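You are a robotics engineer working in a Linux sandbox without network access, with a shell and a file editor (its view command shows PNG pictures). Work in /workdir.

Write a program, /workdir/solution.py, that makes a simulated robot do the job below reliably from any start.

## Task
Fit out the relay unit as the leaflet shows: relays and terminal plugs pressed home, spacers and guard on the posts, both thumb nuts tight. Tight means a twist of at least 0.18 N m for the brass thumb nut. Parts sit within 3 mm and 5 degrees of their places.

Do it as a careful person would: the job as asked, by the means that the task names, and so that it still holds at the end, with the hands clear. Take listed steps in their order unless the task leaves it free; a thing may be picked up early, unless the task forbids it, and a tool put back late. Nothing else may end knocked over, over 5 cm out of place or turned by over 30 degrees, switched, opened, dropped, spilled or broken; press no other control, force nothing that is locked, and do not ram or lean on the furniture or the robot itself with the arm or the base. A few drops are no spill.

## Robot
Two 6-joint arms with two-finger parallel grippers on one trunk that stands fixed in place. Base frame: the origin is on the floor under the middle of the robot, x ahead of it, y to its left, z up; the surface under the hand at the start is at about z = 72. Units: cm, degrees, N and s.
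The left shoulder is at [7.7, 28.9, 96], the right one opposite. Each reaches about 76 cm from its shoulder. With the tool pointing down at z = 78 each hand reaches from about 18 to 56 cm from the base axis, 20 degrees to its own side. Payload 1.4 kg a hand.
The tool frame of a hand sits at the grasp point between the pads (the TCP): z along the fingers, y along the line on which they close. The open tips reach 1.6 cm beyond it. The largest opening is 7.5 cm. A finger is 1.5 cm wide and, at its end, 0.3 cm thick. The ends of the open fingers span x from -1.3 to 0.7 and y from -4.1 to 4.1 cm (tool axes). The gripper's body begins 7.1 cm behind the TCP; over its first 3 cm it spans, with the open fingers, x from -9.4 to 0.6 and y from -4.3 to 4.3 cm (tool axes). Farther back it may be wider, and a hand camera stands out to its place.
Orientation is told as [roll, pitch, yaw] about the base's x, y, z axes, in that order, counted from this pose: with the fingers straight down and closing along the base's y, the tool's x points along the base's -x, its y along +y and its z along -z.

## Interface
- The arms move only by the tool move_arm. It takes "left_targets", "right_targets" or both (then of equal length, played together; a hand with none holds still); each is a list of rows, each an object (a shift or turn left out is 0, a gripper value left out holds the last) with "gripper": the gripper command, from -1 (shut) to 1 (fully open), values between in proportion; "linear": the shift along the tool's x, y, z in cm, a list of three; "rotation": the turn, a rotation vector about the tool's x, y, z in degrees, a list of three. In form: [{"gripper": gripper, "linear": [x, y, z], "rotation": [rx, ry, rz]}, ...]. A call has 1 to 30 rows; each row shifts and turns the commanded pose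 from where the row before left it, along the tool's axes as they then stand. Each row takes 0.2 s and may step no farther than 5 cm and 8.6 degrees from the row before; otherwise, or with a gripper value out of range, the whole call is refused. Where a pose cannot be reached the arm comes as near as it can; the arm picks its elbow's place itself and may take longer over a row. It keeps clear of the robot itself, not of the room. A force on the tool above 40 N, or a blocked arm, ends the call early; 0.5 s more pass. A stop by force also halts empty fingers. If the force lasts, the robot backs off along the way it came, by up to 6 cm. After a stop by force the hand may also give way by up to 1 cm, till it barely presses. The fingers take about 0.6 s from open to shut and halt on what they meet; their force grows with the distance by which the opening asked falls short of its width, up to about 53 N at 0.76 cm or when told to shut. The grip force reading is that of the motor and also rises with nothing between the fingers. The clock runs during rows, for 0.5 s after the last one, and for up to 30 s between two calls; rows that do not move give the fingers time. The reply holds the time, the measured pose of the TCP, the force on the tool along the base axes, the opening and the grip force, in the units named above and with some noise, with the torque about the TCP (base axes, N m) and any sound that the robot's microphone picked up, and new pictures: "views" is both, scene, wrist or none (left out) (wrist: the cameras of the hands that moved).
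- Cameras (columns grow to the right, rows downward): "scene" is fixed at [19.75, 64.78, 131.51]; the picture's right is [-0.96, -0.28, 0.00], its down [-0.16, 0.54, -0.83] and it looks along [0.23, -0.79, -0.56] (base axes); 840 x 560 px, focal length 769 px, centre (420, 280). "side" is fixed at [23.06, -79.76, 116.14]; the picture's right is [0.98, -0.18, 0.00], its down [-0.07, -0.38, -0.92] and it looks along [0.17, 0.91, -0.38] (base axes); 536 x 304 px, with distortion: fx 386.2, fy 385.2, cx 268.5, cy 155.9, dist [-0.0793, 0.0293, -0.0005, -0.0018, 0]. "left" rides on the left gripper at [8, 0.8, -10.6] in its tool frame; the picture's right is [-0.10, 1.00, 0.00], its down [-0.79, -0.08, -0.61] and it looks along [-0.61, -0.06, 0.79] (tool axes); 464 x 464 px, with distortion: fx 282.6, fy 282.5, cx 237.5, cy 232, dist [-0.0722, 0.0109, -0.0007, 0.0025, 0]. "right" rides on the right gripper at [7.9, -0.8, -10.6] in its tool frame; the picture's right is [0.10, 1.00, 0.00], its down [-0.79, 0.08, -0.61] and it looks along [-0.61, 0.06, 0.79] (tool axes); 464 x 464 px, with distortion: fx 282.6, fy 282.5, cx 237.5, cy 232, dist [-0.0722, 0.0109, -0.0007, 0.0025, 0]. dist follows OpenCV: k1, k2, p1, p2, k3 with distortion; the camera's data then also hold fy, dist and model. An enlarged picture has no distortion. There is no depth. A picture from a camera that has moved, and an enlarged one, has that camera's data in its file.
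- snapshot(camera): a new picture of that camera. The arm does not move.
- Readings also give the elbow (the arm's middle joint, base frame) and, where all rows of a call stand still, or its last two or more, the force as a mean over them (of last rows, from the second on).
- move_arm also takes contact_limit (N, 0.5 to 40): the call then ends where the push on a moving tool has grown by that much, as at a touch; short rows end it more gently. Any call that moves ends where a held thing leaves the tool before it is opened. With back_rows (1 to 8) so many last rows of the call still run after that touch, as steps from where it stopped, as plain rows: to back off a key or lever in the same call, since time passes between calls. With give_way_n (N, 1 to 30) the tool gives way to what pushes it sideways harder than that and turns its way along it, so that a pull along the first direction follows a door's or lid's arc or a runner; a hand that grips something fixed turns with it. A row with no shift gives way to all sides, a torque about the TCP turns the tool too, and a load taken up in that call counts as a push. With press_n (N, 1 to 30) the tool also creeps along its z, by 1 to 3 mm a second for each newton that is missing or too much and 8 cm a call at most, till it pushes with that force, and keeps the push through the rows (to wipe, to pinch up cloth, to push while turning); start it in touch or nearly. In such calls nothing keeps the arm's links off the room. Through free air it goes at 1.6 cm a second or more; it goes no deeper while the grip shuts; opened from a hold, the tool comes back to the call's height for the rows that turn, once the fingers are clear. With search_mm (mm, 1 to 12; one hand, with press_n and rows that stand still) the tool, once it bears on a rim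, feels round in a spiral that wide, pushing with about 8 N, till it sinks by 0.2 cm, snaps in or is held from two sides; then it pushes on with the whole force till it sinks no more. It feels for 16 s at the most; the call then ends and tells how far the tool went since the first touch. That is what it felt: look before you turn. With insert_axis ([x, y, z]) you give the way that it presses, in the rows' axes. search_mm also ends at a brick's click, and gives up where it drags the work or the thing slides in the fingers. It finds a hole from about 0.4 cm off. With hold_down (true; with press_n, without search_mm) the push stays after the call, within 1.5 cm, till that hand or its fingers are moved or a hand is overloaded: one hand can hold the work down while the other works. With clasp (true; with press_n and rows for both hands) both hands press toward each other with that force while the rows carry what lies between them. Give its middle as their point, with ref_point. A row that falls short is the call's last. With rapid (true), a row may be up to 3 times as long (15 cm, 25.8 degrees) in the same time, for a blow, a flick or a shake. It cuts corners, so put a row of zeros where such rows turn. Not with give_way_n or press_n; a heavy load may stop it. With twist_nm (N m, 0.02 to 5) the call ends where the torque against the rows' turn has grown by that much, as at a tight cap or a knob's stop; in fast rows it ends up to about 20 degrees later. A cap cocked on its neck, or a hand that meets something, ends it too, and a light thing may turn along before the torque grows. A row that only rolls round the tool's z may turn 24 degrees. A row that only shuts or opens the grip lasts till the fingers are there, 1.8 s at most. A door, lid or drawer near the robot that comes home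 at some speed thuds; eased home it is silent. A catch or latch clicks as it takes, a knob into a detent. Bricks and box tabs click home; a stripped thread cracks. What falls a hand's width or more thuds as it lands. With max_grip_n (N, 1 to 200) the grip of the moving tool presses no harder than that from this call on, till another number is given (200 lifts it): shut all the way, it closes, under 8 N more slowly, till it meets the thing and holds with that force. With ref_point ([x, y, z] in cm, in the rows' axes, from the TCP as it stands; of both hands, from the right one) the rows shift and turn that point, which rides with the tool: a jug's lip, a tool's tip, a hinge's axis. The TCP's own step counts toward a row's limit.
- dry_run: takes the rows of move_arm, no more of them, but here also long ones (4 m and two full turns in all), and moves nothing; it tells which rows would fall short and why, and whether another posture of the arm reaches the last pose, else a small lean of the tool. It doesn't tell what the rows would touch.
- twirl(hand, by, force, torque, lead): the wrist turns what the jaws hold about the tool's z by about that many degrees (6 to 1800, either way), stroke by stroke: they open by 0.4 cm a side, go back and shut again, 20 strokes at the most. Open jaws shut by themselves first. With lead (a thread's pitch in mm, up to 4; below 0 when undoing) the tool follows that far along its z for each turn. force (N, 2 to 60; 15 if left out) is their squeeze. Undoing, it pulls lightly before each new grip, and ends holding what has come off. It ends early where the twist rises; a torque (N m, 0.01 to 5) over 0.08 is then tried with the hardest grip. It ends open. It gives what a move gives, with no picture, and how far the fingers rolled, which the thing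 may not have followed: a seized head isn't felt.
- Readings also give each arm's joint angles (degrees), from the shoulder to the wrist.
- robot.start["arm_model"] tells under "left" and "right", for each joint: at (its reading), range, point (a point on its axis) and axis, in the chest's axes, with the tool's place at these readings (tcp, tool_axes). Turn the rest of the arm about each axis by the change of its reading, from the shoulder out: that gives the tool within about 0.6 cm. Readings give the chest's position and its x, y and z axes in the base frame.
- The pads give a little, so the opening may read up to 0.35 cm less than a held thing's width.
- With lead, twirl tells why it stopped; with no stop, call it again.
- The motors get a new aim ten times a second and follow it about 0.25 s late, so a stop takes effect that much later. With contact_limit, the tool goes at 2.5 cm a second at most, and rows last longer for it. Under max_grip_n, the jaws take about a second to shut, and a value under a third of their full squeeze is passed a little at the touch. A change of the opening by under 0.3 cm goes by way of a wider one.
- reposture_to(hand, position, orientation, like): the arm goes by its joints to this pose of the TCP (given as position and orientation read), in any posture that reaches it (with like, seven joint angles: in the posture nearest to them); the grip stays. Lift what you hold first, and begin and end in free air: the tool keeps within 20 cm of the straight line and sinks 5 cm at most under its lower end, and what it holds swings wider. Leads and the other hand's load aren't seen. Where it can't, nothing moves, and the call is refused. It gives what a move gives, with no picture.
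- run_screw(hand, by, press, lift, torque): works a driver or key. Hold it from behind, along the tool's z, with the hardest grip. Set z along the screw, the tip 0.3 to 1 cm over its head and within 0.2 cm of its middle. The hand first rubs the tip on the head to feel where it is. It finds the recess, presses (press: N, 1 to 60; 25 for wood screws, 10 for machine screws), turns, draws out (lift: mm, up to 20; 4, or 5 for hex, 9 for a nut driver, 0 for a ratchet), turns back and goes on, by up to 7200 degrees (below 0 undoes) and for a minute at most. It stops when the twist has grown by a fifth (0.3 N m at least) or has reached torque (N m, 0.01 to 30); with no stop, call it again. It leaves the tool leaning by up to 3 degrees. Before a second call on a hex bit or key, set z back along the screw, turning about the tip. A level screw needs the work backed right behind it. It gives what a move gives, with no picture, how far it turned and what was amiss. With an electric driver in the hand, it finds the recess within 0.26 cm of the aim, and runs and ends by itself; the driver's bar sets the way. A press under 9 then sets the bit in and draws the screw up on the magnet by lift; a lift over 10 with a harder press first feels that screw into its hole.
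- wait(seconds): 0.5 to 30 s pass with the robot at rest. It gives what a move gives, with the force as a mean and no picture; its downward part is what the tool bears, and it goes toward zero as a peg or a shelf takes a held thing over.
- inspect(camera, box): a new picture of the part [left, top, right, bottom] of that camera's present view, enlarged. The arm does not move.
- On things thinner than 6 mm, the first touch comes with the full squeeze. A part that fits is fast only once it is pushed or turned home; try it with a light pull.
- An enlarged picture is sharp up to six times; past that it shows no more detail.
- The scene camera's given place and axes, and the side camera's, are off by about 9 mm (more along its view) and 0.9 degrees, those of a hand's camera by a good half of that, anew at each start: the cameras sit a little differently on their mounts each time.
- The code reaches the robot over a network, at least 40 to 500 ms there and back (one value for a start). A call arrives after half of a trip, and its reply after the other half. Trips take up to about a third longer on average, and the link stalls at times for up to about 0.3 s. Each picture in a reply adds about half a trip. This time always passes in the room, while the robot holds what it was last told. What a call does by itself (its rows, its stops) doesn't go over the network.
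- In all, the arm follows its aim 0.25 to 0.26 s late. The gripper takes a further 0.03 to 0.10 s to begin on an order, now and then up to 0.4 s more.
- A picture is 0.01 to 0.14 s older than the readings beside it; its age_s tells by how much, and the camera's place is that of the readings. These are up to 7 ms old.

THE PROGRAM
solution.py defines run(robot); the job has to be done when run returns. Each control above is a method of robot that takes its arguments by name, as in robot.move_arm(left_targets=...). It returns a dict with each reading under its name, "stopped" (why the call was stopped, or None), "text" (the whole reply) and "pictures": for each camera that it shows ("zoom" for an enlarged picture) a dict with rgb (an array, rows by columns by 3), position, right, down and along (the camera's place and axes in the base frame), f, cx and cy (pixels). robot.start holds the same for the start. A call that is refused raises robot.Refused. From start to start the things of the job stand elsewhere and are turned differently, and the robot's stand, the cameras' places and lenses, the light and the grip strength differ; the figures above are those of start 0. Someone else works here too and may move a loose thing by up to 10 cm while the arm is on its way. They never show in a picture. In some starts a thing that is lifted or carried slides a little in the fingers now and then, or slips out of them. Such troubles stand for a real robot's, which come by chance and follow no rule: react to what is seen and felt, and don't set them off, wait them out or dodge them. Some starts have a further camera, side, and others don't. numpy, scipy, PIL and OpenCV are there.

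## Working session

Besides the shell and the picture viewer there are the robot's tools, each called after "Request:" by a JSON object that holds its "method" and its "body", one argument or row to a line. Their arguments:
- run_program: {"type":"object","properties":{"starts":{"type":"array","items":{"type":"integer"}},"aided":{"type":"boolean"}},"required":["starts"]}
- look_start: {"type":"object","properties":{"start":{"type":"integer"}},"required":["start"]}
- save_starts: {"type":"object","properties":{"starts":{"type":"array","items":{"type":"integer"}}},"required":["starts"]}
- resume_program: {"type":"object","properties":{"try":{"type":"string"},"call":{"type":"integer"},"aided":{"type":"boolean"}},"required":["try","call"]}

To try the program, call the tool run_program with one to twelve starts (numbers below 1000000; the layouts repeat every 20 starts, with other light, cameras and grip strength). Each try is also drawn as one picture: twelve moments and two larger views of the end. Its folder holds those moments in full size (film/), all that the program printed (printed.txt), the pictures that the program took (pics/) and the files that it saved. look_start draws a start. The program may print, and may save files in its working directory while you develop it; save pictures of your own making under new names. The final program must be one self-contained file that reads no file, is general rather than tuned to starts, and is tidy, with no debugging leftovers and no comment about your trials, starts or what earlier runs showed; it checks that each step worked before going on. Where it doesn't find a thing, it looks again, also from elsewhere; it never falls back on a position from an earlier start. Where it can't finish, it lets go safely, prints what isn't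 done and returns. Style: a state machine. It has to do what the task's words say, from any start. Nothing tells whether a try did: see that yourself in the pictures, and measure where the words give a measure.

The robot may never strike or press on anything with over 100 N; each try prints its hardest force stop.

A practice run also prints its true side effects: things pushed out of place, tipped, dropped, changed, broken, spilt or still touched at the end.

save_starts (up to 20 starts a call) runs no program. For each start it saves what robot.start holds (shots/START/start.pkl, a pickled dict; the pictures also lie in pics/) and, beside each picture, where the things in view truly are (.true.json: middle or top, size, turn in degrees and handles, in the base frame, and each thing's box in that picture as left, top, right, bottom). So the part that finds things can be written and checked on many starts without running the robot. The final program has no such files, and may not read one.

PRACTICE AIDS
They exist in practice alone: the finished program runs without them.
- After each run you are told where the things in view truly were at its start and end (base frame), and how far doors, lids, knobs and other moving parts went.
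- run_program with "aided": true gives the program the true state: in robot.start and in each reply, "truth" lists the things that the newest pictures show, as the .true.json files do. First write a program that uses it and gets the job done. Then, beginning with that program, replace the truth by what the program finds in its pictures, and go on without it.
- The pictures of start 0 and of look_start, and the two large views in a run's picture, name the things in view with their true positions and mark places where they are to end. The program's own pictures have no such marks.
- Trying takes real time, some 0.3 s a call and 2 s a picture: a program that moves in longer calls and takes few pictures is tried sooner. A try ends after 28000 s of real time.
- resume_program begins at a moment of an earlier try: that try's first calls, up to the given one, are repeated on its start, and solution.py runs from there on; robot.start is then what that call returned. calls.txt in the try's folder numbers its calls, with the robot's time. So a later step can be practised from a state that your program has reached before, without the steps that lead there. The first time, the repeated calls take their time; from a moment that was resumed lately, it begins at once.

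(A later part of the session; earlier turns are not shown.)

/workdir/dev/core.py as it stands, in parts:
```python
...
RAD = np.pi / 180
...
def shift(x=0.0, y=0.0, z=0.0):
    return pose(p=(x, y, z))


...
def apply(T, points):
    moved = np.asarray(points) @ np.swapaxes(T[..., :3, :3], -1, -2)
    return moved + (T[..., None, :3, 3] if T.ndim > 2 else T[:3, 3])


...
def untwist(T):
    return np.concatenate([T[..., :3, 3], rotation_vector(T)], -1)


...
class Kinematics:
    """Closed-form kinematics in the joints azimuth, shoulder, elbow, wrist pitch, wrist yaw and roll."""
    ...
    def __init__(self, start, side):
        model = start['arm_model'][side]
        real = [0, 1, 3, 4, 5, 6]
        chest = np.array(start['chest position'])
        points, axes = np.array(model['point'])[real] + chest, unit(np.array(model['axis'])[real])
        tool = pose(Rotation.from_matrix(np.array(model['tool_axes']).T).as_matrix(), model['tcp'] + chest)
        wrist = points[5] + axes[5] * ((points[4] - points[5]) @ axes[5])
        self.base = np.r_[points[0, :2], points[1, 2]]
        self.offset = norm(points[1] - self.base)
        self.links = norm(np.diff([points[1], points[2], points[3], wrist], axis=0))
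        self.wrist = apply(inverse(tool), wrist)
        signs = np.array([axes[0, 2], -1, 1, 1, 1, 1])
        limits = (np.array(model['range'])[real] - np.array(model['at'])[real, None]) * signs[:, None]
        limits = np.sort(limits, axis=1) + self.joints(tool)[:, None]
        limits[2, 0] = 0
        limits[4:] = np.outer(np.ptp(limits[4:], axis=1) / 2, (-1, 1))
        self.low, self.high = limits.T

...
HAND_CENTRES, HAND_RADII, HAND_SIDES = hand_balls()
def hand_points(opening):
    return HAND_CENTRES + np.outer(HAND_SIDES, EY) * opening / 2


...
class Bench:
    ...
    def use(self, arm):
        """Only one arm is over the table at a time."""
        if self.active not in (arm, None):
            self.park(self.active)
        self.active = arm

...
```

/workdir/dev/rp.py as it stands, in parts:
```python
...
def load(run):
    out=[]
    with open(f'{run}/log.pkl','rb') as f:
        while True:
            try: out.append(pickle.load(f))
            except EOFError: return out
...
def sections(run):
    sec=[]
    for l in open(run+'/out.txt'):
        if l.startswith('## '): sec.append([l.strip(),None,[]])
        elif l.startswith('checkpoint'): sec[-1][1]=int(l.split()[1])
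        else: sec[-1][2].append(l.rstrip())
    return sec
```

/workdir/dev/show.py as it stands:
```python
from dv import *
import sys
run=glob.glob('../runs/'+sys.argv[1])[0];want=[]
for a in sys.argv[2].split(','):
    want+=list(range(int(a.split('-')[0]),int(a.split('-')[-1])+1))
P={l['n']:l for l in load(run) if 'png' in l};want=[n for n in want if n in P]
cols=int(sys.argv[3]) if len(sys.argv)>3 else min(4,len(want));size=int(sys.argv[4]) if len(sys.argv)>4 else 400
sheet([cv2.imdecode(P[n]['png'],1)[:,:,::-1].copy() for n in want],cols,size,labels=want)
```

Request:
{"method": "run_program", "body": {
  "starts": [3]
}}

```text
start 3: the program ran to its end; ended at 60 s after 400 calls; force stops 0; side effects: none; picture: runs/020_start3/film.png
truly, at the start (base frame, cm): white spacer middle [25.5, 9.0, 74.4], turned -120.0 degrees; white spacer middle [42.8, 10.6, 75.3], turned -60.0 degrees; relay guard middle [32.5, -22.3, 74.6], turned -89.0 degrees; yellow relay middle [55.1, 10.6, 73.3], turned -75.0 degrees; yellow relay middle [41.2, -21.4, 75.0], turned -98.0 degrees; yellow relay middle [48.1, -20.9, 75.0], turned 46.0 degrees; orange terminal plug middle [25.0, 3.1, 72.7], turned -108.0 degrees; green terminal plug middle [24.3, -15.1, 73.0], turned -14.0 degrees; blue terminal plug middle [27.1, -27.5, 73.9], turned 139.0 degrees; brass thumb nut middle [39.4, -32.3, 72.6], turned 170.0 degrees; brass thumb nut middle [31.9, -7.5, 73.5], turned 143.0 degrees; relay unit middle [43.7, -5.3, 76.7], turned -90.0 degrees; relay unit leaflet middle [61.4, -12.4, 86.5], turned -91.0 degrees
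truly, at the end (base frame, cm): white spacer middle [25.5, 9.0, 74.4], turned -120.0 degrees; white spacer middle [42.8, 10.6, 75.3], turned -60.0 degrees; relay guard middle [32.5, -22.3, 74.6], turned -89.0 degrees; yellow relay middle [55.1, 10.6, 73.3], turned -75.0 degrees; yellow relay middle [41.2, -21.4, 75.0], turned -98.0 degrees; yellow relay middle [48.1, -20.9, 75.0], turned 46.0 degrees; orange terminal plug middle [25.0, 3.1, 72.7], turned -108.0 degrees; green terminal plug middle [24.3, -15.1, 73.0], turned -14.0 degrees; blue terminal plug middle [27.1, -27.5, 73.9], turned 139.0 degrees; brass thumb nut middle [39.4, -32.3, 72.6], turned 170.0 degrees; brass thumb nut middle [31.9, -7.5, 73.5], turned 143.0 degrees; relay unit middle [43.7, -5.3, 76.7], turned -90.0 degrees; relay unit leaflet middle [61.4, -12.4, 86.5], turned -91.0 degrees
5.103322677614436 90.3423559682767 44.12344824549757 27.007207683639862 25 ['stopped', 'text', 'every row is in reach', 'pictures'] every row is in reach
-9.187875452332587 90.7663760519676 111.0731373188903 -34.76722748553741 25 ['stopped', 'text', 'every row is in reach', 'pictures'] every row is in reach
7.748482884543989 83.28776318473274 -54.09219502803687 0.9284138018009713 16 ['stopped', 'text', 'every row is in reach', 'pictures'] every row is in reach
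-36.49905742929046 75.36138225349171 64.5998127019617 20.011108483811256 25 ['stopped', 'text', 'right hand would fall short', 'pictures'] right hand would fall short: row 21, 22, 23, 24, 25, 26, 27, 28, 29 (row 21: the arm would meet the robot's body; short by 1.1 cm and 0.0 degrees; no clear posture reaches the last pose from here)
```

```bash
cd /workdir/dev; cat > k3.py <<'E'
from rp import *
from collections import Counter
am,ch,out=pickle.load(open('../runs/020_start3/dry.pkl','rb'));k=Kinematics({'arm_model':am,'chest position':ch},'right')
def lean(T): return -np.arcsin(T[...,2,0])/RAD
def yaw(T): return np.arctan2(-T[...,0,1],T[...,1,1])/RAD
print(Counter(re.sub(r'[\d.]+','N',t.split('(')[-1])[:70] for P,t in out))
rows=[]
for P,t in out:
    m=re.search(r'row (\d+): ([^;]*); short by ([\d.]+) cm and ([\d.]+)',t)
    if not m: rows.append((P[-1],0,''));continue
    i=int(m[1])-5
    if i<0: print('early',t[:200]);continue
    rows.append((shift(x=float(m[3]))@P[i],1,m[2]))
pickle.dump(rows,open('/tmp/dry.pkl','wb'))
import matplotlib;matplotlib.use('Agg');import matplotlib.pyplot as plt
E
python3 k3.py 2>&1 | tail -12 | cut -c1-600; cat > k4.py <<'E'
from rp import *
rows=pickle.load(open('/tmp/dry.pkl','rb'))
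def lean(T): return -np.arcsin(T[...,2,0])/RAD
def yaw(T): return np.arctan2(-T[...,0,1],T[...,1,1])/RAD
pts=hand_points(7.5)
hit=[r for r in rows if r[1]];print(len(hit),len(rows))
for T,h,why in sorted(hit,key=lambda r:yaw(r[0]))[::4]:
    P=apply(T,pts);i=(P[:,0]-HAND_RADII).argmin()
    print('%4.0f %3.0f'%(yaw(T),lean(T)),T[:3,3],'minx %.1f z %.1f'%(P[i,0]-HAND_RADII[i],P[i,2]),pts[i],why[-12:])
E
python3 k4.py
```

```text
Counter({"row N: the arm would meet the robot's body; short by N cm and N degree": 337, 'every row is in reach': 63})
Traceback (most recent call last):
  File "/workdir/dev/k3.py", line 15, in <module>
    import matplotlib;matplotlib.use('Agg');import matplotlib.pyplot as plt
    ^^^^^^^^^^^^^^^^^
ModuleNotFoundError: No module named 'matplotlib'
337 400
-130 -20 [28.00 -35.60 79.24] minx 15.7 z 82.1 [-9.50 -6.15 -6.50] robot's body
-122  -1 [20.40 -34.67 86.79] minx 9.6 z 93.1 [-9.50 -6.15 -6.50] robot's body
-111 -31 [25.70 -18.44 86.05] minx 15.4 z 86.8 [-9.50 -6.15 -6.50] robot's body
 -99  26 [23.00 -34.39 78.34] minx 15.5 z 87.2 [-9.50 -6.12 -5.20] robot's body
 -92 -13 [23.00 -24.30 74.84] minx 16.0 z 79.0 [-9.50 -6.15 -6.50] robot's body
 -91 -10 [21.70 -32.23 83.72] minx 14.9 z 88.5 [-9.50 -6.15 -6.50] robot's body
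 -81 -23 [22.30 -34.01 73.48] minx 16.0 z 78.5 [0.58 -6.12 -5.20] robot's body
 -74 -28 [21.80 -13.22 79.99] minx 16.0 z 84.9 [0.58 -6.12 -5.20] robot's body
 -72 -16 [21.90 -28.81 80.79] minx 15.9 z 86.0 [0.58 -6.12 -5.20] robot's body
 -65 -32 [20.90 -21.69 81.97] minx 15.8 z 86.7 [0.58 -6.12 -5.20] robot's body
 -62  25 [20.70 -33.83 85.40] minx 12.2 z 93.2 [8.20 -1.20 -12.40] robot's body
 -61   9 [22.30 -8.00 80.93] minx 14.7 z 91.9 [8.20 -1.20 -12.40] robot's body
 -56 -19 [20.70 -21.95 81.69] minx 15.8 z 86.8 [0.58 -6.12 -5.20] robot's body
 -55  19 [22.60 -6.69 80.99] minx 13.3 z 90.1 [8.20 -1.20 -12.40] robot's body
 -52  50 [27.60 -26.31 85.44] minx 16.0 z 87.2 [8.20 -1.20 -12.40] robot's body
 -48 -32 [20.00 11.26 79.16] minx 16.1 z 78.2 [0.58 -3.98 1.55] robot's body
 -44  -9 [20.10 -23.48 83.16] minx 13.2 z 96.7 [8.20 -1.20 -12.40] robot's body
 -42  45 [29.40 -27.58 80.20] minx 16.2 z 83.2 [8.20 -1.20 -12.40] robot's body
 -41 -34 [18.80 4.10 75.88] minx 15.1 z 74.9 [0.58 -3.98 1.55] robot's body
 -39  24 [21.50 -31.69 88.54] minx 9.5 z 96.6 [8.20 -1.20 -12.40] robot's body
 -37 -14 [19.60 -9.67 77.37] minx 13.3 z 91.4 [8.20 -1.20 -12.40] robot's body
 -35  43 [30.40 -3.90 76.81] minx 16.3 z 80.2 [8.20 -1.20 -12.40] robot's body
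 -31  40 [30.60 -37.80 82.82] minx 16.1 z 87.0 [8.20 -1.20 -12.40] robot's body
 -29  44 [18.00 -24.26 88.04] minx 3.1 z 91.3 [8.20 -1.20 -12.40] robot's body
 -27  17 [21.20 11.12 80.93] minx 8.8 z 90.4 [8.20 -1.20 -12.40] robot's body
 -25 -29 [17.40 -7.75 74.78] minx 14.2 z 89.6 [8.20 -1.20 -12.40] robot's body
 -20 -19 [16.90 -30.48 89.15] minx 11.3 z 103.5 [8.20 -1.20 -12.40] robot's body
 -18  17 [25.60 -32.18 84.87] minx 12.7 z 94.3 [8.20 -1.20 -12.40] robot's body
 -14  15 [19.70 -12.76 81.14] minx 7.0 z 91.0 [8.20 -1.20 -12.40] robot's body
 -12   7 [22.00 -33.75 90.42] minx 10.7 z 101.7 [8.20 -1.20 -12.40] robot's body
 -11  37 [22.50 -25.09 88.68] minx 6.9 z 93.7 [8.20 -1.20 -12.40] robot's body
  -9  -7 [17.90 -5.94 81.56] minx 9.7 z 94.9 [8.20 -1.20 -12.40] robot's body
  -6  13 [24.40 -28.88 89.03] minx 12.0 z 99.3 [8.20 -1.20 -12.40] robot's body
  -3  25 [21.70 -36.24 90.85] minx 7.4 z 98.7 [8.20 -1.20 -12.40] robot's body
  -0  48 [32.40 -0.26 83.29] minx 16.1 z 85.6 [8.20 -1.20 -12.40] robot's body
   4 -20 [17.90 -5.78 80.58] minx 12.7 z 95.0 [8.20 1.20 -12.40] robot's body
   6  48 [32.30 -17.82 81.17] minx 16.0 z 83.4 [8.20 1.20 -12.40] robot's body
   8  22 [20.00 -1.89 80.64] minx 6.1 z 89.0 [8.20 1.20 -12.40] robot's body
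   9   7 [21.90 -29.67 80.52] minx 10.5 z 91.8 [8.20 1.20 -12.40] robot's body
  13  20 [23.50 -31.70 80.16] minx 9.9 z 88.9 [8.20 1.20 -12.40] robot's body
  16  46 [31.50 6.43 76.11] minx 15.5 z 78.7 [8.20 1.20 -12.40] robot's body
  18  -9 [18.60 -30.84 86.71] minx 10.7 z 100.2 [8.20 1.20 -12.40] robot's body
  19  32 [20.90 2.16 82.45] minx 6.2 z 88.7 [8.20 1.20 -12.40] robot's body
  23 -17 [18.10 -18.37 75.37] minx 12.2 z 89.7 [8.20 1.20 -12.40] robot's body
  30  38 [27.40 -8.33 73.41] minx 13.0 z 78.2 [8.20 1.20 -12.40] robot's body
  33  -6 [16.00 -34.09 91.49] minx 8.1 z 104.7 [8.20 1.20 -12.40] robot's body
  35  40 [24.60 -23.70 91.91] minx 10.6 z 96.1 [8.20 1.20 -12.40] robot's body
  37  -1 [20.40 -28.83 81.33] minx 11.7 z 93.8 [8.20 1.20 -12.40] robot's body
  40  48 [28.70 6.29 76.99] minx 15.1 z 79.3 [8.20 1.20 -12.40] robot's body
  43 -21 [19.70 -9.10 75.89] minx 15.0 z 90.4 [8.20 1.20 -12.40] robot's body
  45  -2 [20.00 -9.08 84.63] minx 12.2 z 97.4 [8.20 1.20 -12.40] robot's body
  47 -33 [20.20 -35.85 86.91] minx 16.4 z 85.9 [0.58 3.98 1.55] robot's body
  50  -3 [21.10 -31.69 81.11] minx 13.7 z 93.9 [8.20 1.20 -12.40] robot's body
  56  34 [25.00 -21.50 76.26] minx 14.7 z 82.0 [8.20 1.20 -12.40] robot's body
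  58  -6 [21.20 -36.11 81.83] minx 15.0 z 95.0 [8.20 1.20 -12.40] robot's body
  61  10 [22.30 -7.18 81.06] minx 14.6 z 91.8 [8.20 1.20 -12.40] robot's body
  62   4 [20.90 -1.73 84.22] minx 14.0 z 96.1 [8.20 1.20 -12.40] robot's body
  65  30 [22.30 -7.41 83.18] minx 14.0 z 89.9 [8.20 1.20 -12.40] robot's body
  67  32 [23.60 -10.10 78.99] minx 15.6 z 85.1 [8.20 1.20 -12.40] robot's body
  69  20 [20.10 -21.80 87.51] minx 12.9 z 93.4 [0.58 6.15 -6.50] robot's body
  71  -5 [22.40 1.75 76.11] minx 16.1 z 81.3 [0.58 6.12 -5.20] robot's body
  76  20 [21.60 -18.23 83.46] minx 14.5 z 89.4 [0.58 6.15 -6.50] robot's body
  78  44 [20.40 -16.02 86.96] minx 12.9 z 91.2 [0.58 6.15 -6.50] robot's body
  79  20 [20.50 -37.36 86.55] minx 13.5 z 92.5 [0.58 6.15 -6.50] robot's body
  82   5 [22.90 -20.41 77.67] minx 16.2 z 84.1 [0.58 6.15 -6.50] robot's body
  85  37 [23.10 -13.10 79.19] minx 16.1 z 84.0 [0.58 6.15 -6.50] robot's body
  92   6 [22.10 9.46 81.73] minx 15.3 z 89.2 [-9.50 6.15 -6.50] robot's body
  94  31 [23.10 -9.84 75.69] minx 16.2 z 85.0 [-9.50 6.12 -5.20] robot's body
  97  -1 [20.80 -1.49 86.03] minx 13.1 z 92.3 [-9.50 6.15 -6.50] robot's body
 100   9 [24.00 -2.40 75.23] minx 16.1 z 81.9 [-9.50 6.12 -5.20] robot's body
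 102 -29 [24.90 -36.77 83.89] minx 16.1 z 85.0 [-9.50 6.15 -6.50] robot's body
 105   2 [22.00 -21.74 83.66] minx 13.3 z 90.6 [-9.50 6.15 -6.50] robot's body
 107  44 [22.70 -12.56 77.42] minx 15.4 z 87.7 [-9.50 6.12 -5.20] robot's body
 112 -24 [22.50 -36.18 91.75] minx 12.2 z 93.7 [-9.50 6.15 -6.50] robot's body
 113 -25 [26.10 -22.20 84.72] minx 15.6 z 86.6 [-9.50 6.15 -6.50] robot's body
 118  29 [20.80 5.67 85.93] minx 12.3 z 95.1 [-9.50 6.12 -5.20] robot's body
 122  41 [23.30 5.59 76.29] minx 15.6 z 86.4 [-9.50 6.12 -5.20] robot's body
 125   5 [21.70 -8.24 84.35] minx 11.1 z 90.3 [-9.50 6.12 -5.20] robot's body
 129  47 [22.60 -6.00 74.85] minx 15.7 z 85.3 [-9.50 6.12 -5.20] robot's body
 135 -12 [28.30 -0.44 79.03] minx 16.0 z 83.3 [-9.50 6.15 -6.50] robot's body
 138 -28 [29.00 -8.09 82.21] minx 16.0 z 83.5 [-9.50 6.15 -6.50] robot's body
 142   5 [19.60 -11.31 87.32] minx 8.3 z 93.4 [-9.50 6.12 -5.20] robot's body
 152   8 [26.70 0.89 75.42] minx 15.8 z 82.0 [-9.50 6.12 -5.20] robot's body
 163 -26 [29.30 -7.69 74.47] minx 15.7 z 84.8 [-7.40 0.00 -15.00] robot's body
 168 -32 [29.90 9.73 77.78] minx 15.0 z 86.6 [-7.40 0.00 -15.00] robot's body
```

```bash
cd /workdir/runs; f(){ grep -v -E '^(pic|checkpoint|mount|spots|  unit)' 019_start$1/out.txt | sed -e 's/| wide.*sup/| w/' ; }; f 126 | grep -B4 "SETBACK.*relay" | grep -v '^##' | cut -c1-150; f 124 | grep -B7 -A12 "SETBACK.*green" | grep -v '^##' | cut -c1-150; f 131 | grep -B7 "SETBACK.*round the green" | grep -v '^##' | cut -c1-150; grep -n -E "^## |SETB" 019_start134/out.txt | awk '/INSERT orange/{p=1} p' | grep -E "INSERT|SETB|SURV|PUT" | cut -c1-80 | head -20
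```

```text
examine relay [36, 37] [8.01 15.26 -0.97 -125.41 -3.14 -126.52] sup 0.92 match 0.78 lead 0.22
  plan left width 2.1 total 17.3 tool [0.95 -39.99 2.61] at [9.38 15.33 -0.61]
  pick fit [0.14 0.74 0.03 2.01 -0.22 -0.10] sup 0.02 match 0.11 pic 38
SETBACK Setback('the relay is not seen where it was')
--
examine relay [57, 58] [8.15 15.25 -0.84 -125.42 -3.05 -126.74] sup 0.92 match 0.82 lead 0.20
  plan left width 2.1 total 17.5 tool [0.90 -39.99 2.46] at [9.52 15.32 -0.61]
  pick fit [-0.06 -0.02 -0.07 0.24 -0.27 0.21] sup 0.00 match 0.00 pic 59
SETBACK Setback('the relay is not seen where it was')
--
examine relay [60, 61] [8.30 15.28 -0.84 -125.12 -3.23 -126.86] sup 0.92 match 0.81 lead 0.22
  plan left width 2.1 total 17.5 tool [0.95 -39.99 2.62] at [9.67 15.35 -0.61]
  pick fit [-0.19 0.02 -0.20 0.86 -0.69 0.50] sup 0.00 match 0.00 pic 62
SETBACK Setback('the relay is not seen where it was')
--
examine relay [63, 64] [8.17 15.33 -0.92 -125.14 -3.19 -126.78] sup 0.92 match 0.78 lead 0.21
  plan left width 2.1 total 17.8 tool [0.96 -39.99 2.64] at [9.54 15.40 -0.61]
  pick fit [-0.12 0.13 -0.04 0.84 -1.28 0.76] sup 0.00 match 0.00 pic 65
SETBACK Setback('the relay is not seen where it was')
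examine green plug [86, 87] [-0.81 -25.40 -1.58 27.14 3.43 16.31] sup 0.96 match 0.66 lead 0.53
  plan right width 2.9 total 3.9 tool [29.66 -16.06 11.38] at [-0.68 -25.84 -0.69]
  pick fit [-0.06 -0.04 0.17 0.87 -0.41 0.06] sup 0.99 match 0.73 pic 88
  at grasp [-0.10 0.09 -0.09 0.14 -0.19 -0.07]
  closed 2.1 2.925
SETBACK Setback('the fingers did not close on the green plug')
examine green plug [89, 90] [-0.65 -25.12 -0.73 89.68 9.35 9.73] sup 0.84 match 0.54 lead 0.12
  plan right width 1.5 total 10.3 tool [27.10 33.56 -74.46] at [-0.44 -26.10 -0.50]
  pick fit [0.24 0.00 0.11 -0.04 -0.60 -0.39] sup 1.00 match 0.90 pic 91
  at grasp [-0.03 0.03 -0.04 -0.09 0.07 0.05]
  closed 1.46 1.5
  in hand [0.12 -0.01 -0.03 0.14 -0.16 -0.28] sup 1.00 match 0.90 | w 1.00 match 0.89 pic 92
  route False [-12.17 11.14 -1.06 0.00 0.00 120.00] tool [13.27 -48.54 27.87]
examine green plug [117, 118] [-16.74 -24.42 -1.38 0.48 0.00 -132.54] sup 0.98 match 0.77 lead 0.29
  plan right width 1.5 total 2.9 tool [-3.71 -9.54 -42.43] at [-16.74 -24.43 -0.06]
  pick fit [-0.11 -0.04 -0.23 0.50 0.45 0.06] sup 1.00 match 0.79 pic 119
  at grasp [-0.24 0.11 -1.12 -0.11 0.26 -0.16]
SETBACK Setback('the fingers did not get round the green plug')
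176:## INSERT orange plug clock 323
219:## INSERT orange plug clock 399
256:## PUT_DOWN orange plug clock 462
270:## PUT_DOWN orange plug clock 532
281:## INSERT orange plug clock 577
321:## PUT_DOWN orange plug clock 636
332:## PUT_DOWN orange plug clock 680
343:## INSERT orange plug clock 728
367:## SURVEY orange plug clock 758
396:## PUT_DOWN orange plug clock 842
407:## PUT_DOWN orange plug clock 886
418:## INSERT orange plug clock 934
476:## INSERT green plug clock 1026
516:## INSERT blue plug clock 1078
556:## INSERT spacer clock 1151
568:SETBACK Setback('the spacer has slid too far in the fingers')
583:## INSERT spacer clock 1222
595:SETBACK Setback('the spacer has slid too far in the fingers')
603:## SURVEY spacer clock 1261
633:SETBACK Setback('the fingers did not get round the spacer')
```

```bash
cd /workdir/dev; python3 show.py 019_start126 36,37,38 3 330; cp ../view/a.png /tmp/p1.png; python3 show.py 019_start124 86,87,88 3 330; cp ../view/a.png /tmp/p2.png; python3 show.py 019_start134 272,273,285 3 330; python3 -c "
import cv2,numpy as np
cv2.imwrite('../view/a.png',np.vstack([cv2.imread(f) for f in ('/tmp/p1.png','/tmp/p2.png','../view/a.png')]))"; grep -v -E '^(pic|checkpoint|mount|spots|  unit)' ../runs/019_start126/out.txt | grep -A14 "pic 65" | cut -c1-140
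```

```text
  pick fit [-0.12 0.13 -0.04 0.84 -1.28 0.76] sup 0.00 match 0.00 pic 65
SETBACK Setback('the relay is not seen where it was')
## RECOVER relay clock 280
## CHOOSE relay clock 283
## EXAMINE relay clock 283
examine relay [66, 67] [8.20 15.34 -0.87 -125.45 -3.06 -126.64] sup 0.89 match 0.81 lead 0.16
## PICK relay clock 290
  plan left width 2.1 total 18.9 tool [0.91 -39.99 2.50] at [9.57 15.40 -0.61]
  pick fit [-0.31 -0.15 -0.30 0.33 -0.83 1.00] sup 1.00 match 0.77 pic 68
  at grasp [0.21 0.00 0.07 0.03 0.26 0.17]
  closed 2.03 2.1
  in hand [-0.11 0.01 -0.02 -0.00 -0.66 -0.15] sup 0.89 match 0.52 | wide [-0.17 0.01 0.05 -0.16 -0.74 -0.13] sup 0.90 match 0.52 pic 69
## ROUTE relay clock 306
  route False [-5.86 14.95 0.29 -90.73 -52.38 -90.73] tool [20.57 -35.53 57.41]
## PUT_DOWN relay clock 306
```

View /workdir/view/a.png

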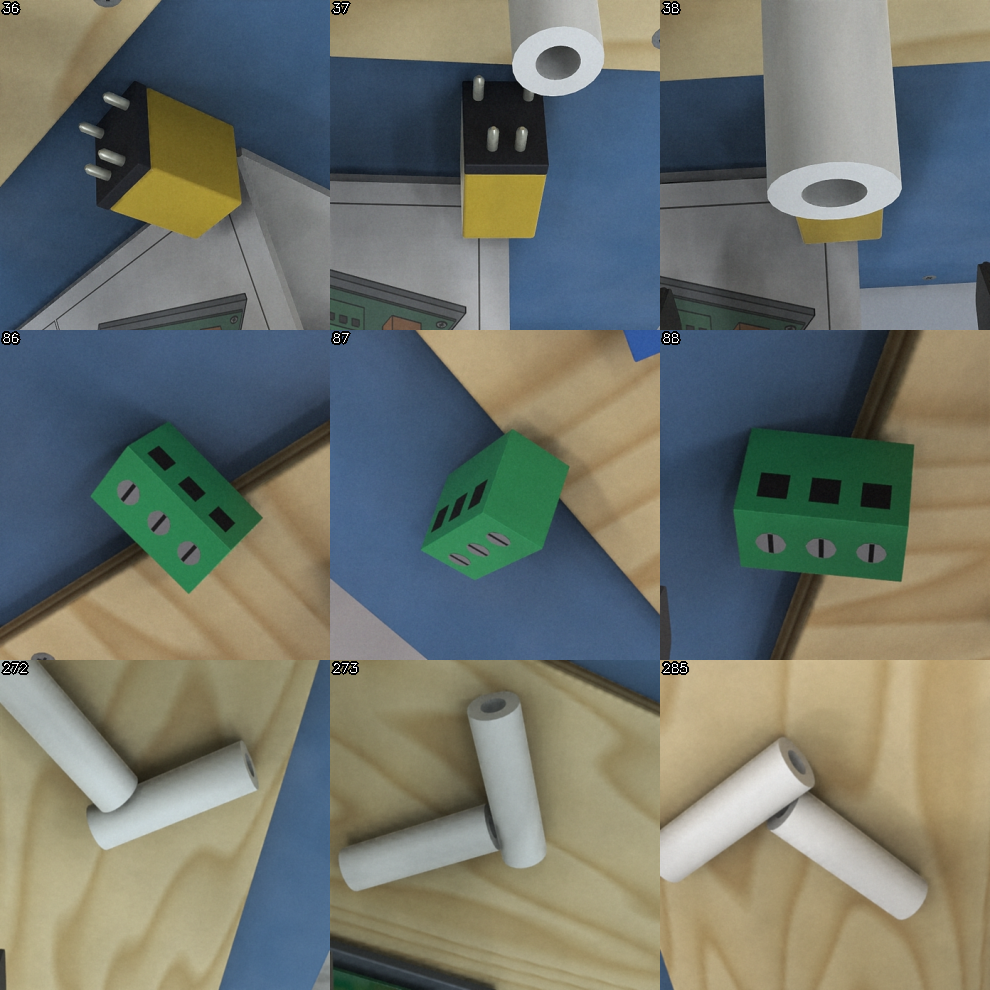

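```bash
cd /workdir/dev; cat > k5.py <<'E'
from rp import *
run='../runs/019_start134'
for t,cp,l in sections(run):
    if cp and cp>620:
        job=pickle.load(open(f'{run}/cp{cp}.pkl','rb'))[1][0];b=job.bench
        print(t,cp,'target',untwist(job.target),[(p.centre,p.T[:3,2]) for p in b.parts if p.kind.name=='spacer'])
        if cp>760: break
E
python3 k5.py | sed -e 's/array//g' | cut -c1-260;  grep -v -E '^(pic|checkpoint|mount|spots|  unit)' ../runs/019_start134/out.txt | awk '/INSERT orange plug clock 399/{p=1} p' | grep -E "examine|plan|route|seated" | head -24 | cut -c1-140
```

```text
## CHOOSE green plug clock 1056 634 target [-2.89 0.50 0.00 0.00 0.00 0.00] [(([-1.42, 15.57, 1.31]), ([0.02, -0.06, 1.00])), (([-10.00, 15.48, 1.47]), ([0.04, -0.05, 1.00]))]
## INSERT blue plug clock 1078 647 target [-2.89 -4.60 0.00 0.00 0.00 0.00] [(([-1.42, 15.57, 1.31]), ([0.02, -0.06, 1.00])), (([-10.00, 15.48, 1.47]), ([0.04, -0.05, 1.00]))]
## CHOOSE blue plug clock 1108 676 target [-2.89 -4.60 0.00 0.00 0.00 0.00] [(([-1.42, 15.57, 1.31]), ([0.02, -0.06, 1.00])), (([-10.00, 15.48, 1.47]), ([0.04, -0.05, 1.00]))]
## INSERT spacer clock 1151 692 target [1.80 -6.80 0.00 0.00 0.00 0.00] [(([-1.31, 15.54, 1.10]), ([-0.00, -0.00, -1.00])), (([-10.00, 15.48, 1.47]), ([0.04, -0.05, 1.00]))]
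## RECOVER spacer clock 1162 702 target [1.80 -6.80 0.00 0.00 0.00 0.00] [(([-1.31, 15.54, 1.10]), ([-0.00, -0.00, -1.00])), (([-10.00, 15.48, 1.47]), ([0.04, -0.05, 1.00]))]
## CHOOSE spacer clock 1182 712 target [-13.17 5.14 -1.06 0.00 0.00 -30.00] [(([-13.20, 5.15, 1.39]), ([-0.00, -0.00, 1.00])), (([-10.00, 15.48, 1.47]), ([0.04, -0.05, 1.00]))]
## INSERT spacer clock 1222 727 target [1.80 -6.80 0.00 0.00 0.00 0.00] [(([-13.20, 5.15, 1.39]), ([-0.00, -0.00, 1.00])), (([-9.90, 15.75, 1.16]), ([0.00, 0.00, -1.00]))]
## RECOVER spacer clock 1234 737 target [1.80 -6.80 0.00 0.00 0.00 0.00] [(([-13.20, 5.15, 1.39]), ([-0.00, -0.00, 1.00])), (([-9.90, 15.75, 1.16]), ([0.00, 0.00, -1.00]))]
## CHOOSE spacer clock 1252 747 target [-13.17 5.14 -1.05 0.30 -0.61 -0.11] [(([-13.20, 5.15, 1.39]), ([-0.00, -0.00, 1.00])), (([-13.69, 4.81, 1.40]), ([0.01, 0.01, 1.00]))]
## SURVEY spacer clock 1261 753 target [-13.17 5.14 -1.05 0.30 -0.61 -0.11] [(([-13.20, 5.15, 1.39]), ([-0.00, -0.00, 1.00]))]
## CHOOSE spacer clock 1298 774 target [-13.17 5.14 -1.05 0.30 -0.61 -0.11] [(([-11.37, 4.14, -0.44]), ([0.68, -0.72, 0.08])), (([-13.89, 4.88, -0.46]), ([-0.87, -0.49, 0.00]))]
  seated [0.08 -0.02 0.02 -0.03 -1.85 0.26] sup 0.25 match -0.15 pic 107
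examine orange plug [108, 109] [-2.78 4.98 0.69 0.37 -89.32 0.08] sup 0.86 match 0.86 lead 0.08
examine orange plug [108, 109, 110] [-2.76 4.99 0.67 -0.25 -90.37 0.02] sup 0.81 match 0.85 lead 0.08
examine orange plug [108, 109, 110, 111] [-2.74 5.03 0.67 0.46 -90.41 -0.32] sup 0.81 match 0.86 lead 0.00
examine orange plug [108, 109, 110, 111, 112] [-2.76 5.04 0.67 0.30 -90.27 -0.17] sup 0.84 match 0.86 lead 0.02
  plan right width 2.0 total 14.8 tool [0.31 -10.27 0.06] at [-3.76 5.04 0.66]
  route False [-12.30 5.64 -0.31 23.51 -87.75 23.51] tool [3.18 -11.92 30.11]
examine orange plug [115, 116] [-14.07 4.55 -0.58 -110.07 -28.60 -111.11] sup 0.89 match 0.88 lead 0.03
examine orange plug [115, 116, 117] [-14.07 4.48 -0.59 -110.30 -29.11 -111.10] sup 0.91 match 0.90 lead 0.03
examine orange plug [115, 116, 117, 118] [-12.35 5.49 -0.58 23.29 -88.24 22.94] sup 0.89 match 0.87 lead 0.03
examine orange plug [115, 116, 117, 118, 119] [-12.39 5.51 -0.58 23.32 -88.19 22.96] sup 0.90 match 0.87 lead 0.03
  plan left width 2.0 total 9.2 tool [51.89 13.66 -142.56] at [-13.26 5.01 -0.31]
  route False [-14.17 5.14 -1.06 0.00 0.00 90.00] tool [-37.00 -37.34 -83.96]
examine orange plug [122, 123] [-14.16 4.92 -1.33 -0.48 -0.06 91.47] sup 0.97 match 0.85 lead 0.15
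  plan right width 2.0 total 0.9 tool [15.95 -15.55 90.45] at [-14.16 4.93 -0.06]
  route True [-2.89 5.00 0.00 0.00 0.00 0.00] tool [-0.37 -19.27 0.25]
  seated [-0.03 0.01 -0.21 -0.06 -0.76 -0.03] sup 0.23 match 0.19 pic 139
examine orange plug [140, 141] [-1.53 4.94 0.69 2.35 90.69 -1.93] sup 0.91 match 0.85 lead 1.80
examine orange plug [142, 143] [-1.51 4.94 0.74 2.50 88.80 -1.86] sup 0.89 match 0.84 lead 0.57
  plan right width 2.0 total 21.9 tool [-0.58 -41.17 -2.81] at [-0.51 4.89 0.76]
  route False [-14.17 4.14 -0.31 -69.28 69.28 69.28] tool [33.43 -33.56 85.92]
examine orange plug [146, 147] [-14.15 4.30 -0.53 -69.35 68.13 69.51] sup 0.81 match 0.85 lead 0.50
  plan left width 2.0 total 10.8 tool [-38.85 -39.15 -83.32] at [-14.16 5.30 -0.31]
  route False [-13.17 5.14 -1.06 0.00 0.00 30.00] tool [52.88 13.87 -141.91]
```

```bash
cd /workdir; wc -l src/* dev/hook.py dev/main.py dev/build.py; cat /tmp/ed1.py; cat dev/build.py dev/hook.py dev/main.py dev/smoke.sh
```

```text
    99 src/a_geometry.py
   267 src/b_models.py
   288 src/c_vision.py
   157 src/d_kin.py
   128 src/e_arm.py
    83 src/f_space.py
    97 src/g0_kinds.py
   188 src/g1_bench.py
   194 src/g2_finder.py
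   106 src/h_plan.py
   396 src/i_hands.py
   206 src/j_job.py
    71 dev/hook.py
     6 dev/main.py
     8 dev/build.py
  2294 total
import re
def sub(f,a,b,n=1):
    s=open('/workdir/src/'+f).read()
    assert s.count(a)>=1,(f,a)
    assert n!=1 or s.count(a)==1,(f,a,s.count(a))
    open('/workdir/src/'+f,'w').write(s.replace(a,b))
def cut(f,a,b,new):
    s=open('/workdir/src/'+f).read()
    i=s.index(a);j=s.index(b,i) if b else len(s)
    open('/workdir/src/'+f,'w').write(s[:i]+new+s[j:])
import glob,sys,os,re
os.chdir('/workdir')
src=''.join(open(f).read() for f in sorted(glob.glob('src/*.py')))
open('dev/core.py','w').write(src)
if 'final' in sys.argv:
    open('solution.py','w').write(re.sub(r'(?m)^ *say\(.*\n','',src))
elif len(sys.argv)>1:
    open('solution.py','w').write(src+''.join('\n\n'+open(f).read() for f in sys.argv[1:]))
import pickle,time,zlib
np.set_printoptions(precision=2,suppress=True,linewidth=220,formatter={'float':lambda x:f'{x:.2f}'})
LOG=open('log.pkl','ab');TXT=open('out.txt','a')
def say(*a): print(*a,file=TXT,flush=True)
def keep(**k): pickle.dump(k,LOG);LOG.flush()
_look=Arm.look;NPIC=[0]
def look(self,point=None,radius=None):
    v=_look(self,point,radius);v.n=NPIC[0];NPIC[0]+=1
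    keep(kind='pic',n=v.n,side=self.side,png=cv2.imencode('.png',v.rgb)[1],f=v.f,c=v.c,T=v.T,grey=v.grey,q=self.q,tool=self.tool,width=self.width,point=point,truth=self.reply.get('truth'))
    return v
Arm.look=look
_sight=Bench.sight_unit
def sight(self,arm,view,start=None):
    T0=view.T;t=time.process_time();f=_sight(self,arm,view,start)
    if f is None: say('pic',view.n,'UNIT NOT SEEN')
    else:
        say('pic',view.n,arm.side,'unit',untwist(f.T),'sup %.2f match %.2f seen %d surprise %.1f'%(f.support,f.match,f.seen,f.surprise),'cpu %.2f'%(time.process_time()-t))
        keep(kind='unit',n=view.n,side=arm.side,q=arm.q,camera=view.T,information=f.information)
    return f
Bench.sight_unit=sight
_mount=Arm.find_mount
def mount_(self,views):
    m=self.calibration.mount;ok=_mount(self,views);say('mount',ok,untwist(inverse(m)@self.calibration.mount),'x',self.calibration.x[:18]);keep(kind='mount',side=self.side,nominal=m,mount=self.calibration.mount);return ok
Arm.find_mount=mount_

def scene(b,arm,point,r=3.5,cam='scene'):
    p=SCENE[cam];T=pose(np.array([p['right'],p['down'],p['along']]).T,p['position'])
    X=apply(inverse(T),point+arm.calibration.origin);u=X[:2]/X[2]*p['f']+(p['cx'],p['cy']);h=r/X[2]*p['f']+18
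    z=b.robot.inspect(camera=cam,box=[int(u[0]-h),int(u[1]-h),int(u[0]+h),int(u[1]+h)])['pictures']['zoom']
    keep(kind='scene',n=NPIC[0],png=cv2.imencode('.png',z['rgb'])[1]);say('scene pic',NPIC[0]);NPIC[0]+=1
import re,os
SCENE={}
def st(arm):
    t=' '.join(l for l in arm.reply['text'].split('\n') if not l.startswith(('left_','right_','chest','clock','truth')))
    t=re.sub(r"(left|right) joints allow[^]]*\]",'',t)
    return f"F {np.array(arm.reply[arm.side+'_ft_force'])} M {np.array(arm.reply[arm.side+'_torque'])} w {arm.width} "+t[:420]
class Counted:
    def __init__(s,robot,n=0): s.r=robot;s.n=n;s.start=robot.start;s.Refused=robot.Refused
    def __getattr__(s,k):
        if k.startswith('__') or k=='r': raise AttributeError(k)
        f=getattr(s.r,k)
        def g(**a):
            s.n+=1;return f(**a)
        return g
    def __getstate__(s): return {'n':s.n}
class Pk(pickle.Pickler):
    def reducer_override(s,o):
        if isinstance(o,type) and o.__name__ in globals() and globals()[o.__name__] is o and o.__module__!='builtins' and not o.__module__.startswith('scipy'): return (eval,('__import__("builtins").SOL[%r]'%o.__name__,))
        return NotImplemented
import builtins;builtins.SOL=globals()
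def checkpoint(robot,state,tag):
    with open(f'cp{robot.n}.pkl','wb') as f: Pk(f).dump((robot,state,SCENE,NPIC[0]))
    say('checkpoint',robot.n,tag)
def restore(robot,path):
    c,state,sc,n=pickle.load(open(path,'rb'));c.__init__(robot,c.n);SCENE.update(sc);NPIC[0]=n;return c,state
def begin(robot):
    keep(kind='start',start={k:v for k,v in robot.start.items() if k!='pictures'})
    SCENE.update({k:{a:x for a,x in p.items() if a!='rgb'} for k,p in robot.start['pictures'].items()});return Counted(robot)

_send=Arm.send
def send_(self,rows,**o):
    g,l=self.goal,self.lead;ok=_send(self,rows,**o);r=self.reply
    keep(kind='move',side=self.side,rows=rows,options=o,goal=g,lead=l,q=self.q,F=r[self.side+'_ft_force'],M=r[self.side+'_torque'],ok=ok,width=self.width,heard=self.heard,clock=r['clock'],ff=r[self.side+'_finger_force'])
    return ok
Arm.send=send_
Space.__getstate__=lambda s:{'z':zlib.compress(pickle.dumps(s.__dict__),1)}
Space.__setstate__=lambda s,d:s.__dict__.update(pickle.loads(zlib.decompress(d['z'])))
T_BEGIN=time.time();WALL,MAXSET=6000,4
def mark(job,state):
    if state.name in('CHOOSE','SURVEY','INSERT','SCREW','RECOVER') and not os.environ.get('NOCP'): checkpoint(job.bench.robot,(job,state.name),state.name)
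    if time.time()-T_BEGIN>WALL or job.setbacks>MAXSET: raise SystemExit('dev limit')
def run(robot):
    import traceback
    try: Job(begin(robot)).run()
    except SystemExit: say('DEV LIMIT')
    except Exception: say(traceback.format_exc());raise
    say('cpu %.0f wall %.0f'%(time.process_time(),time.time()-T_BEGIN))
# loads solution.py and runs it up to the first robot call
mkdir -p /tmp/smoke && cd /tmp/smoke && rm -f * && python3 - <<'P'
import runpy,pickle,ast,builtins
src=open('/workdir/solution.py').read()
g=runpy.run_path('/workdir/solution.py')
tree=ast.parse(src);defined=set(dir(builtins))
for n in ast.walk(tree):
    if isinstance(n,ast.Name) and not isinstance(n.ctx,ast.Load): defined.add(n.id)
    if isinstance(n,(ast.FunctionDef,ast.ClassDef)): defined.add(n.name)
    if isinstance(n,ast.arg): defined.add(n.arg)
    if isinstance(n,ast.alias): defined.add((n.asname or n.name).split('.')[0])
    if isinstance(n,ast.ExceptHandler) and n.name: defined.add(n.name)
print('undefined',{n.id for n in ast.walk(tree) if isinstance(n,ast.Name) and n.id not in defined})
attrs={n.attr for n in ast.walk(tree) if isinstance(n,ast.Attribute) and not isinstance(n.ctx,ast.Load)}|defined
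print('unknown attrs',{n.attr for n in ast.walk(tree) if isinstance(n,ast.Attribute) and isinstance(n.value,ast.Name) and n.value.id in('self','arm','bench','part','kind','view','hold','fit','shape') and n.attr not in attrs})
class Stop(BaseException): pass
class R:
    start=pickle.load(open('/workdir/shots/1/start.pkl','rb'))
    class Refused(Exception): pass
    def move_arm(s,**k): raise Stop
try: g['run'](R())
except Stop: print('reached first move')
P
```

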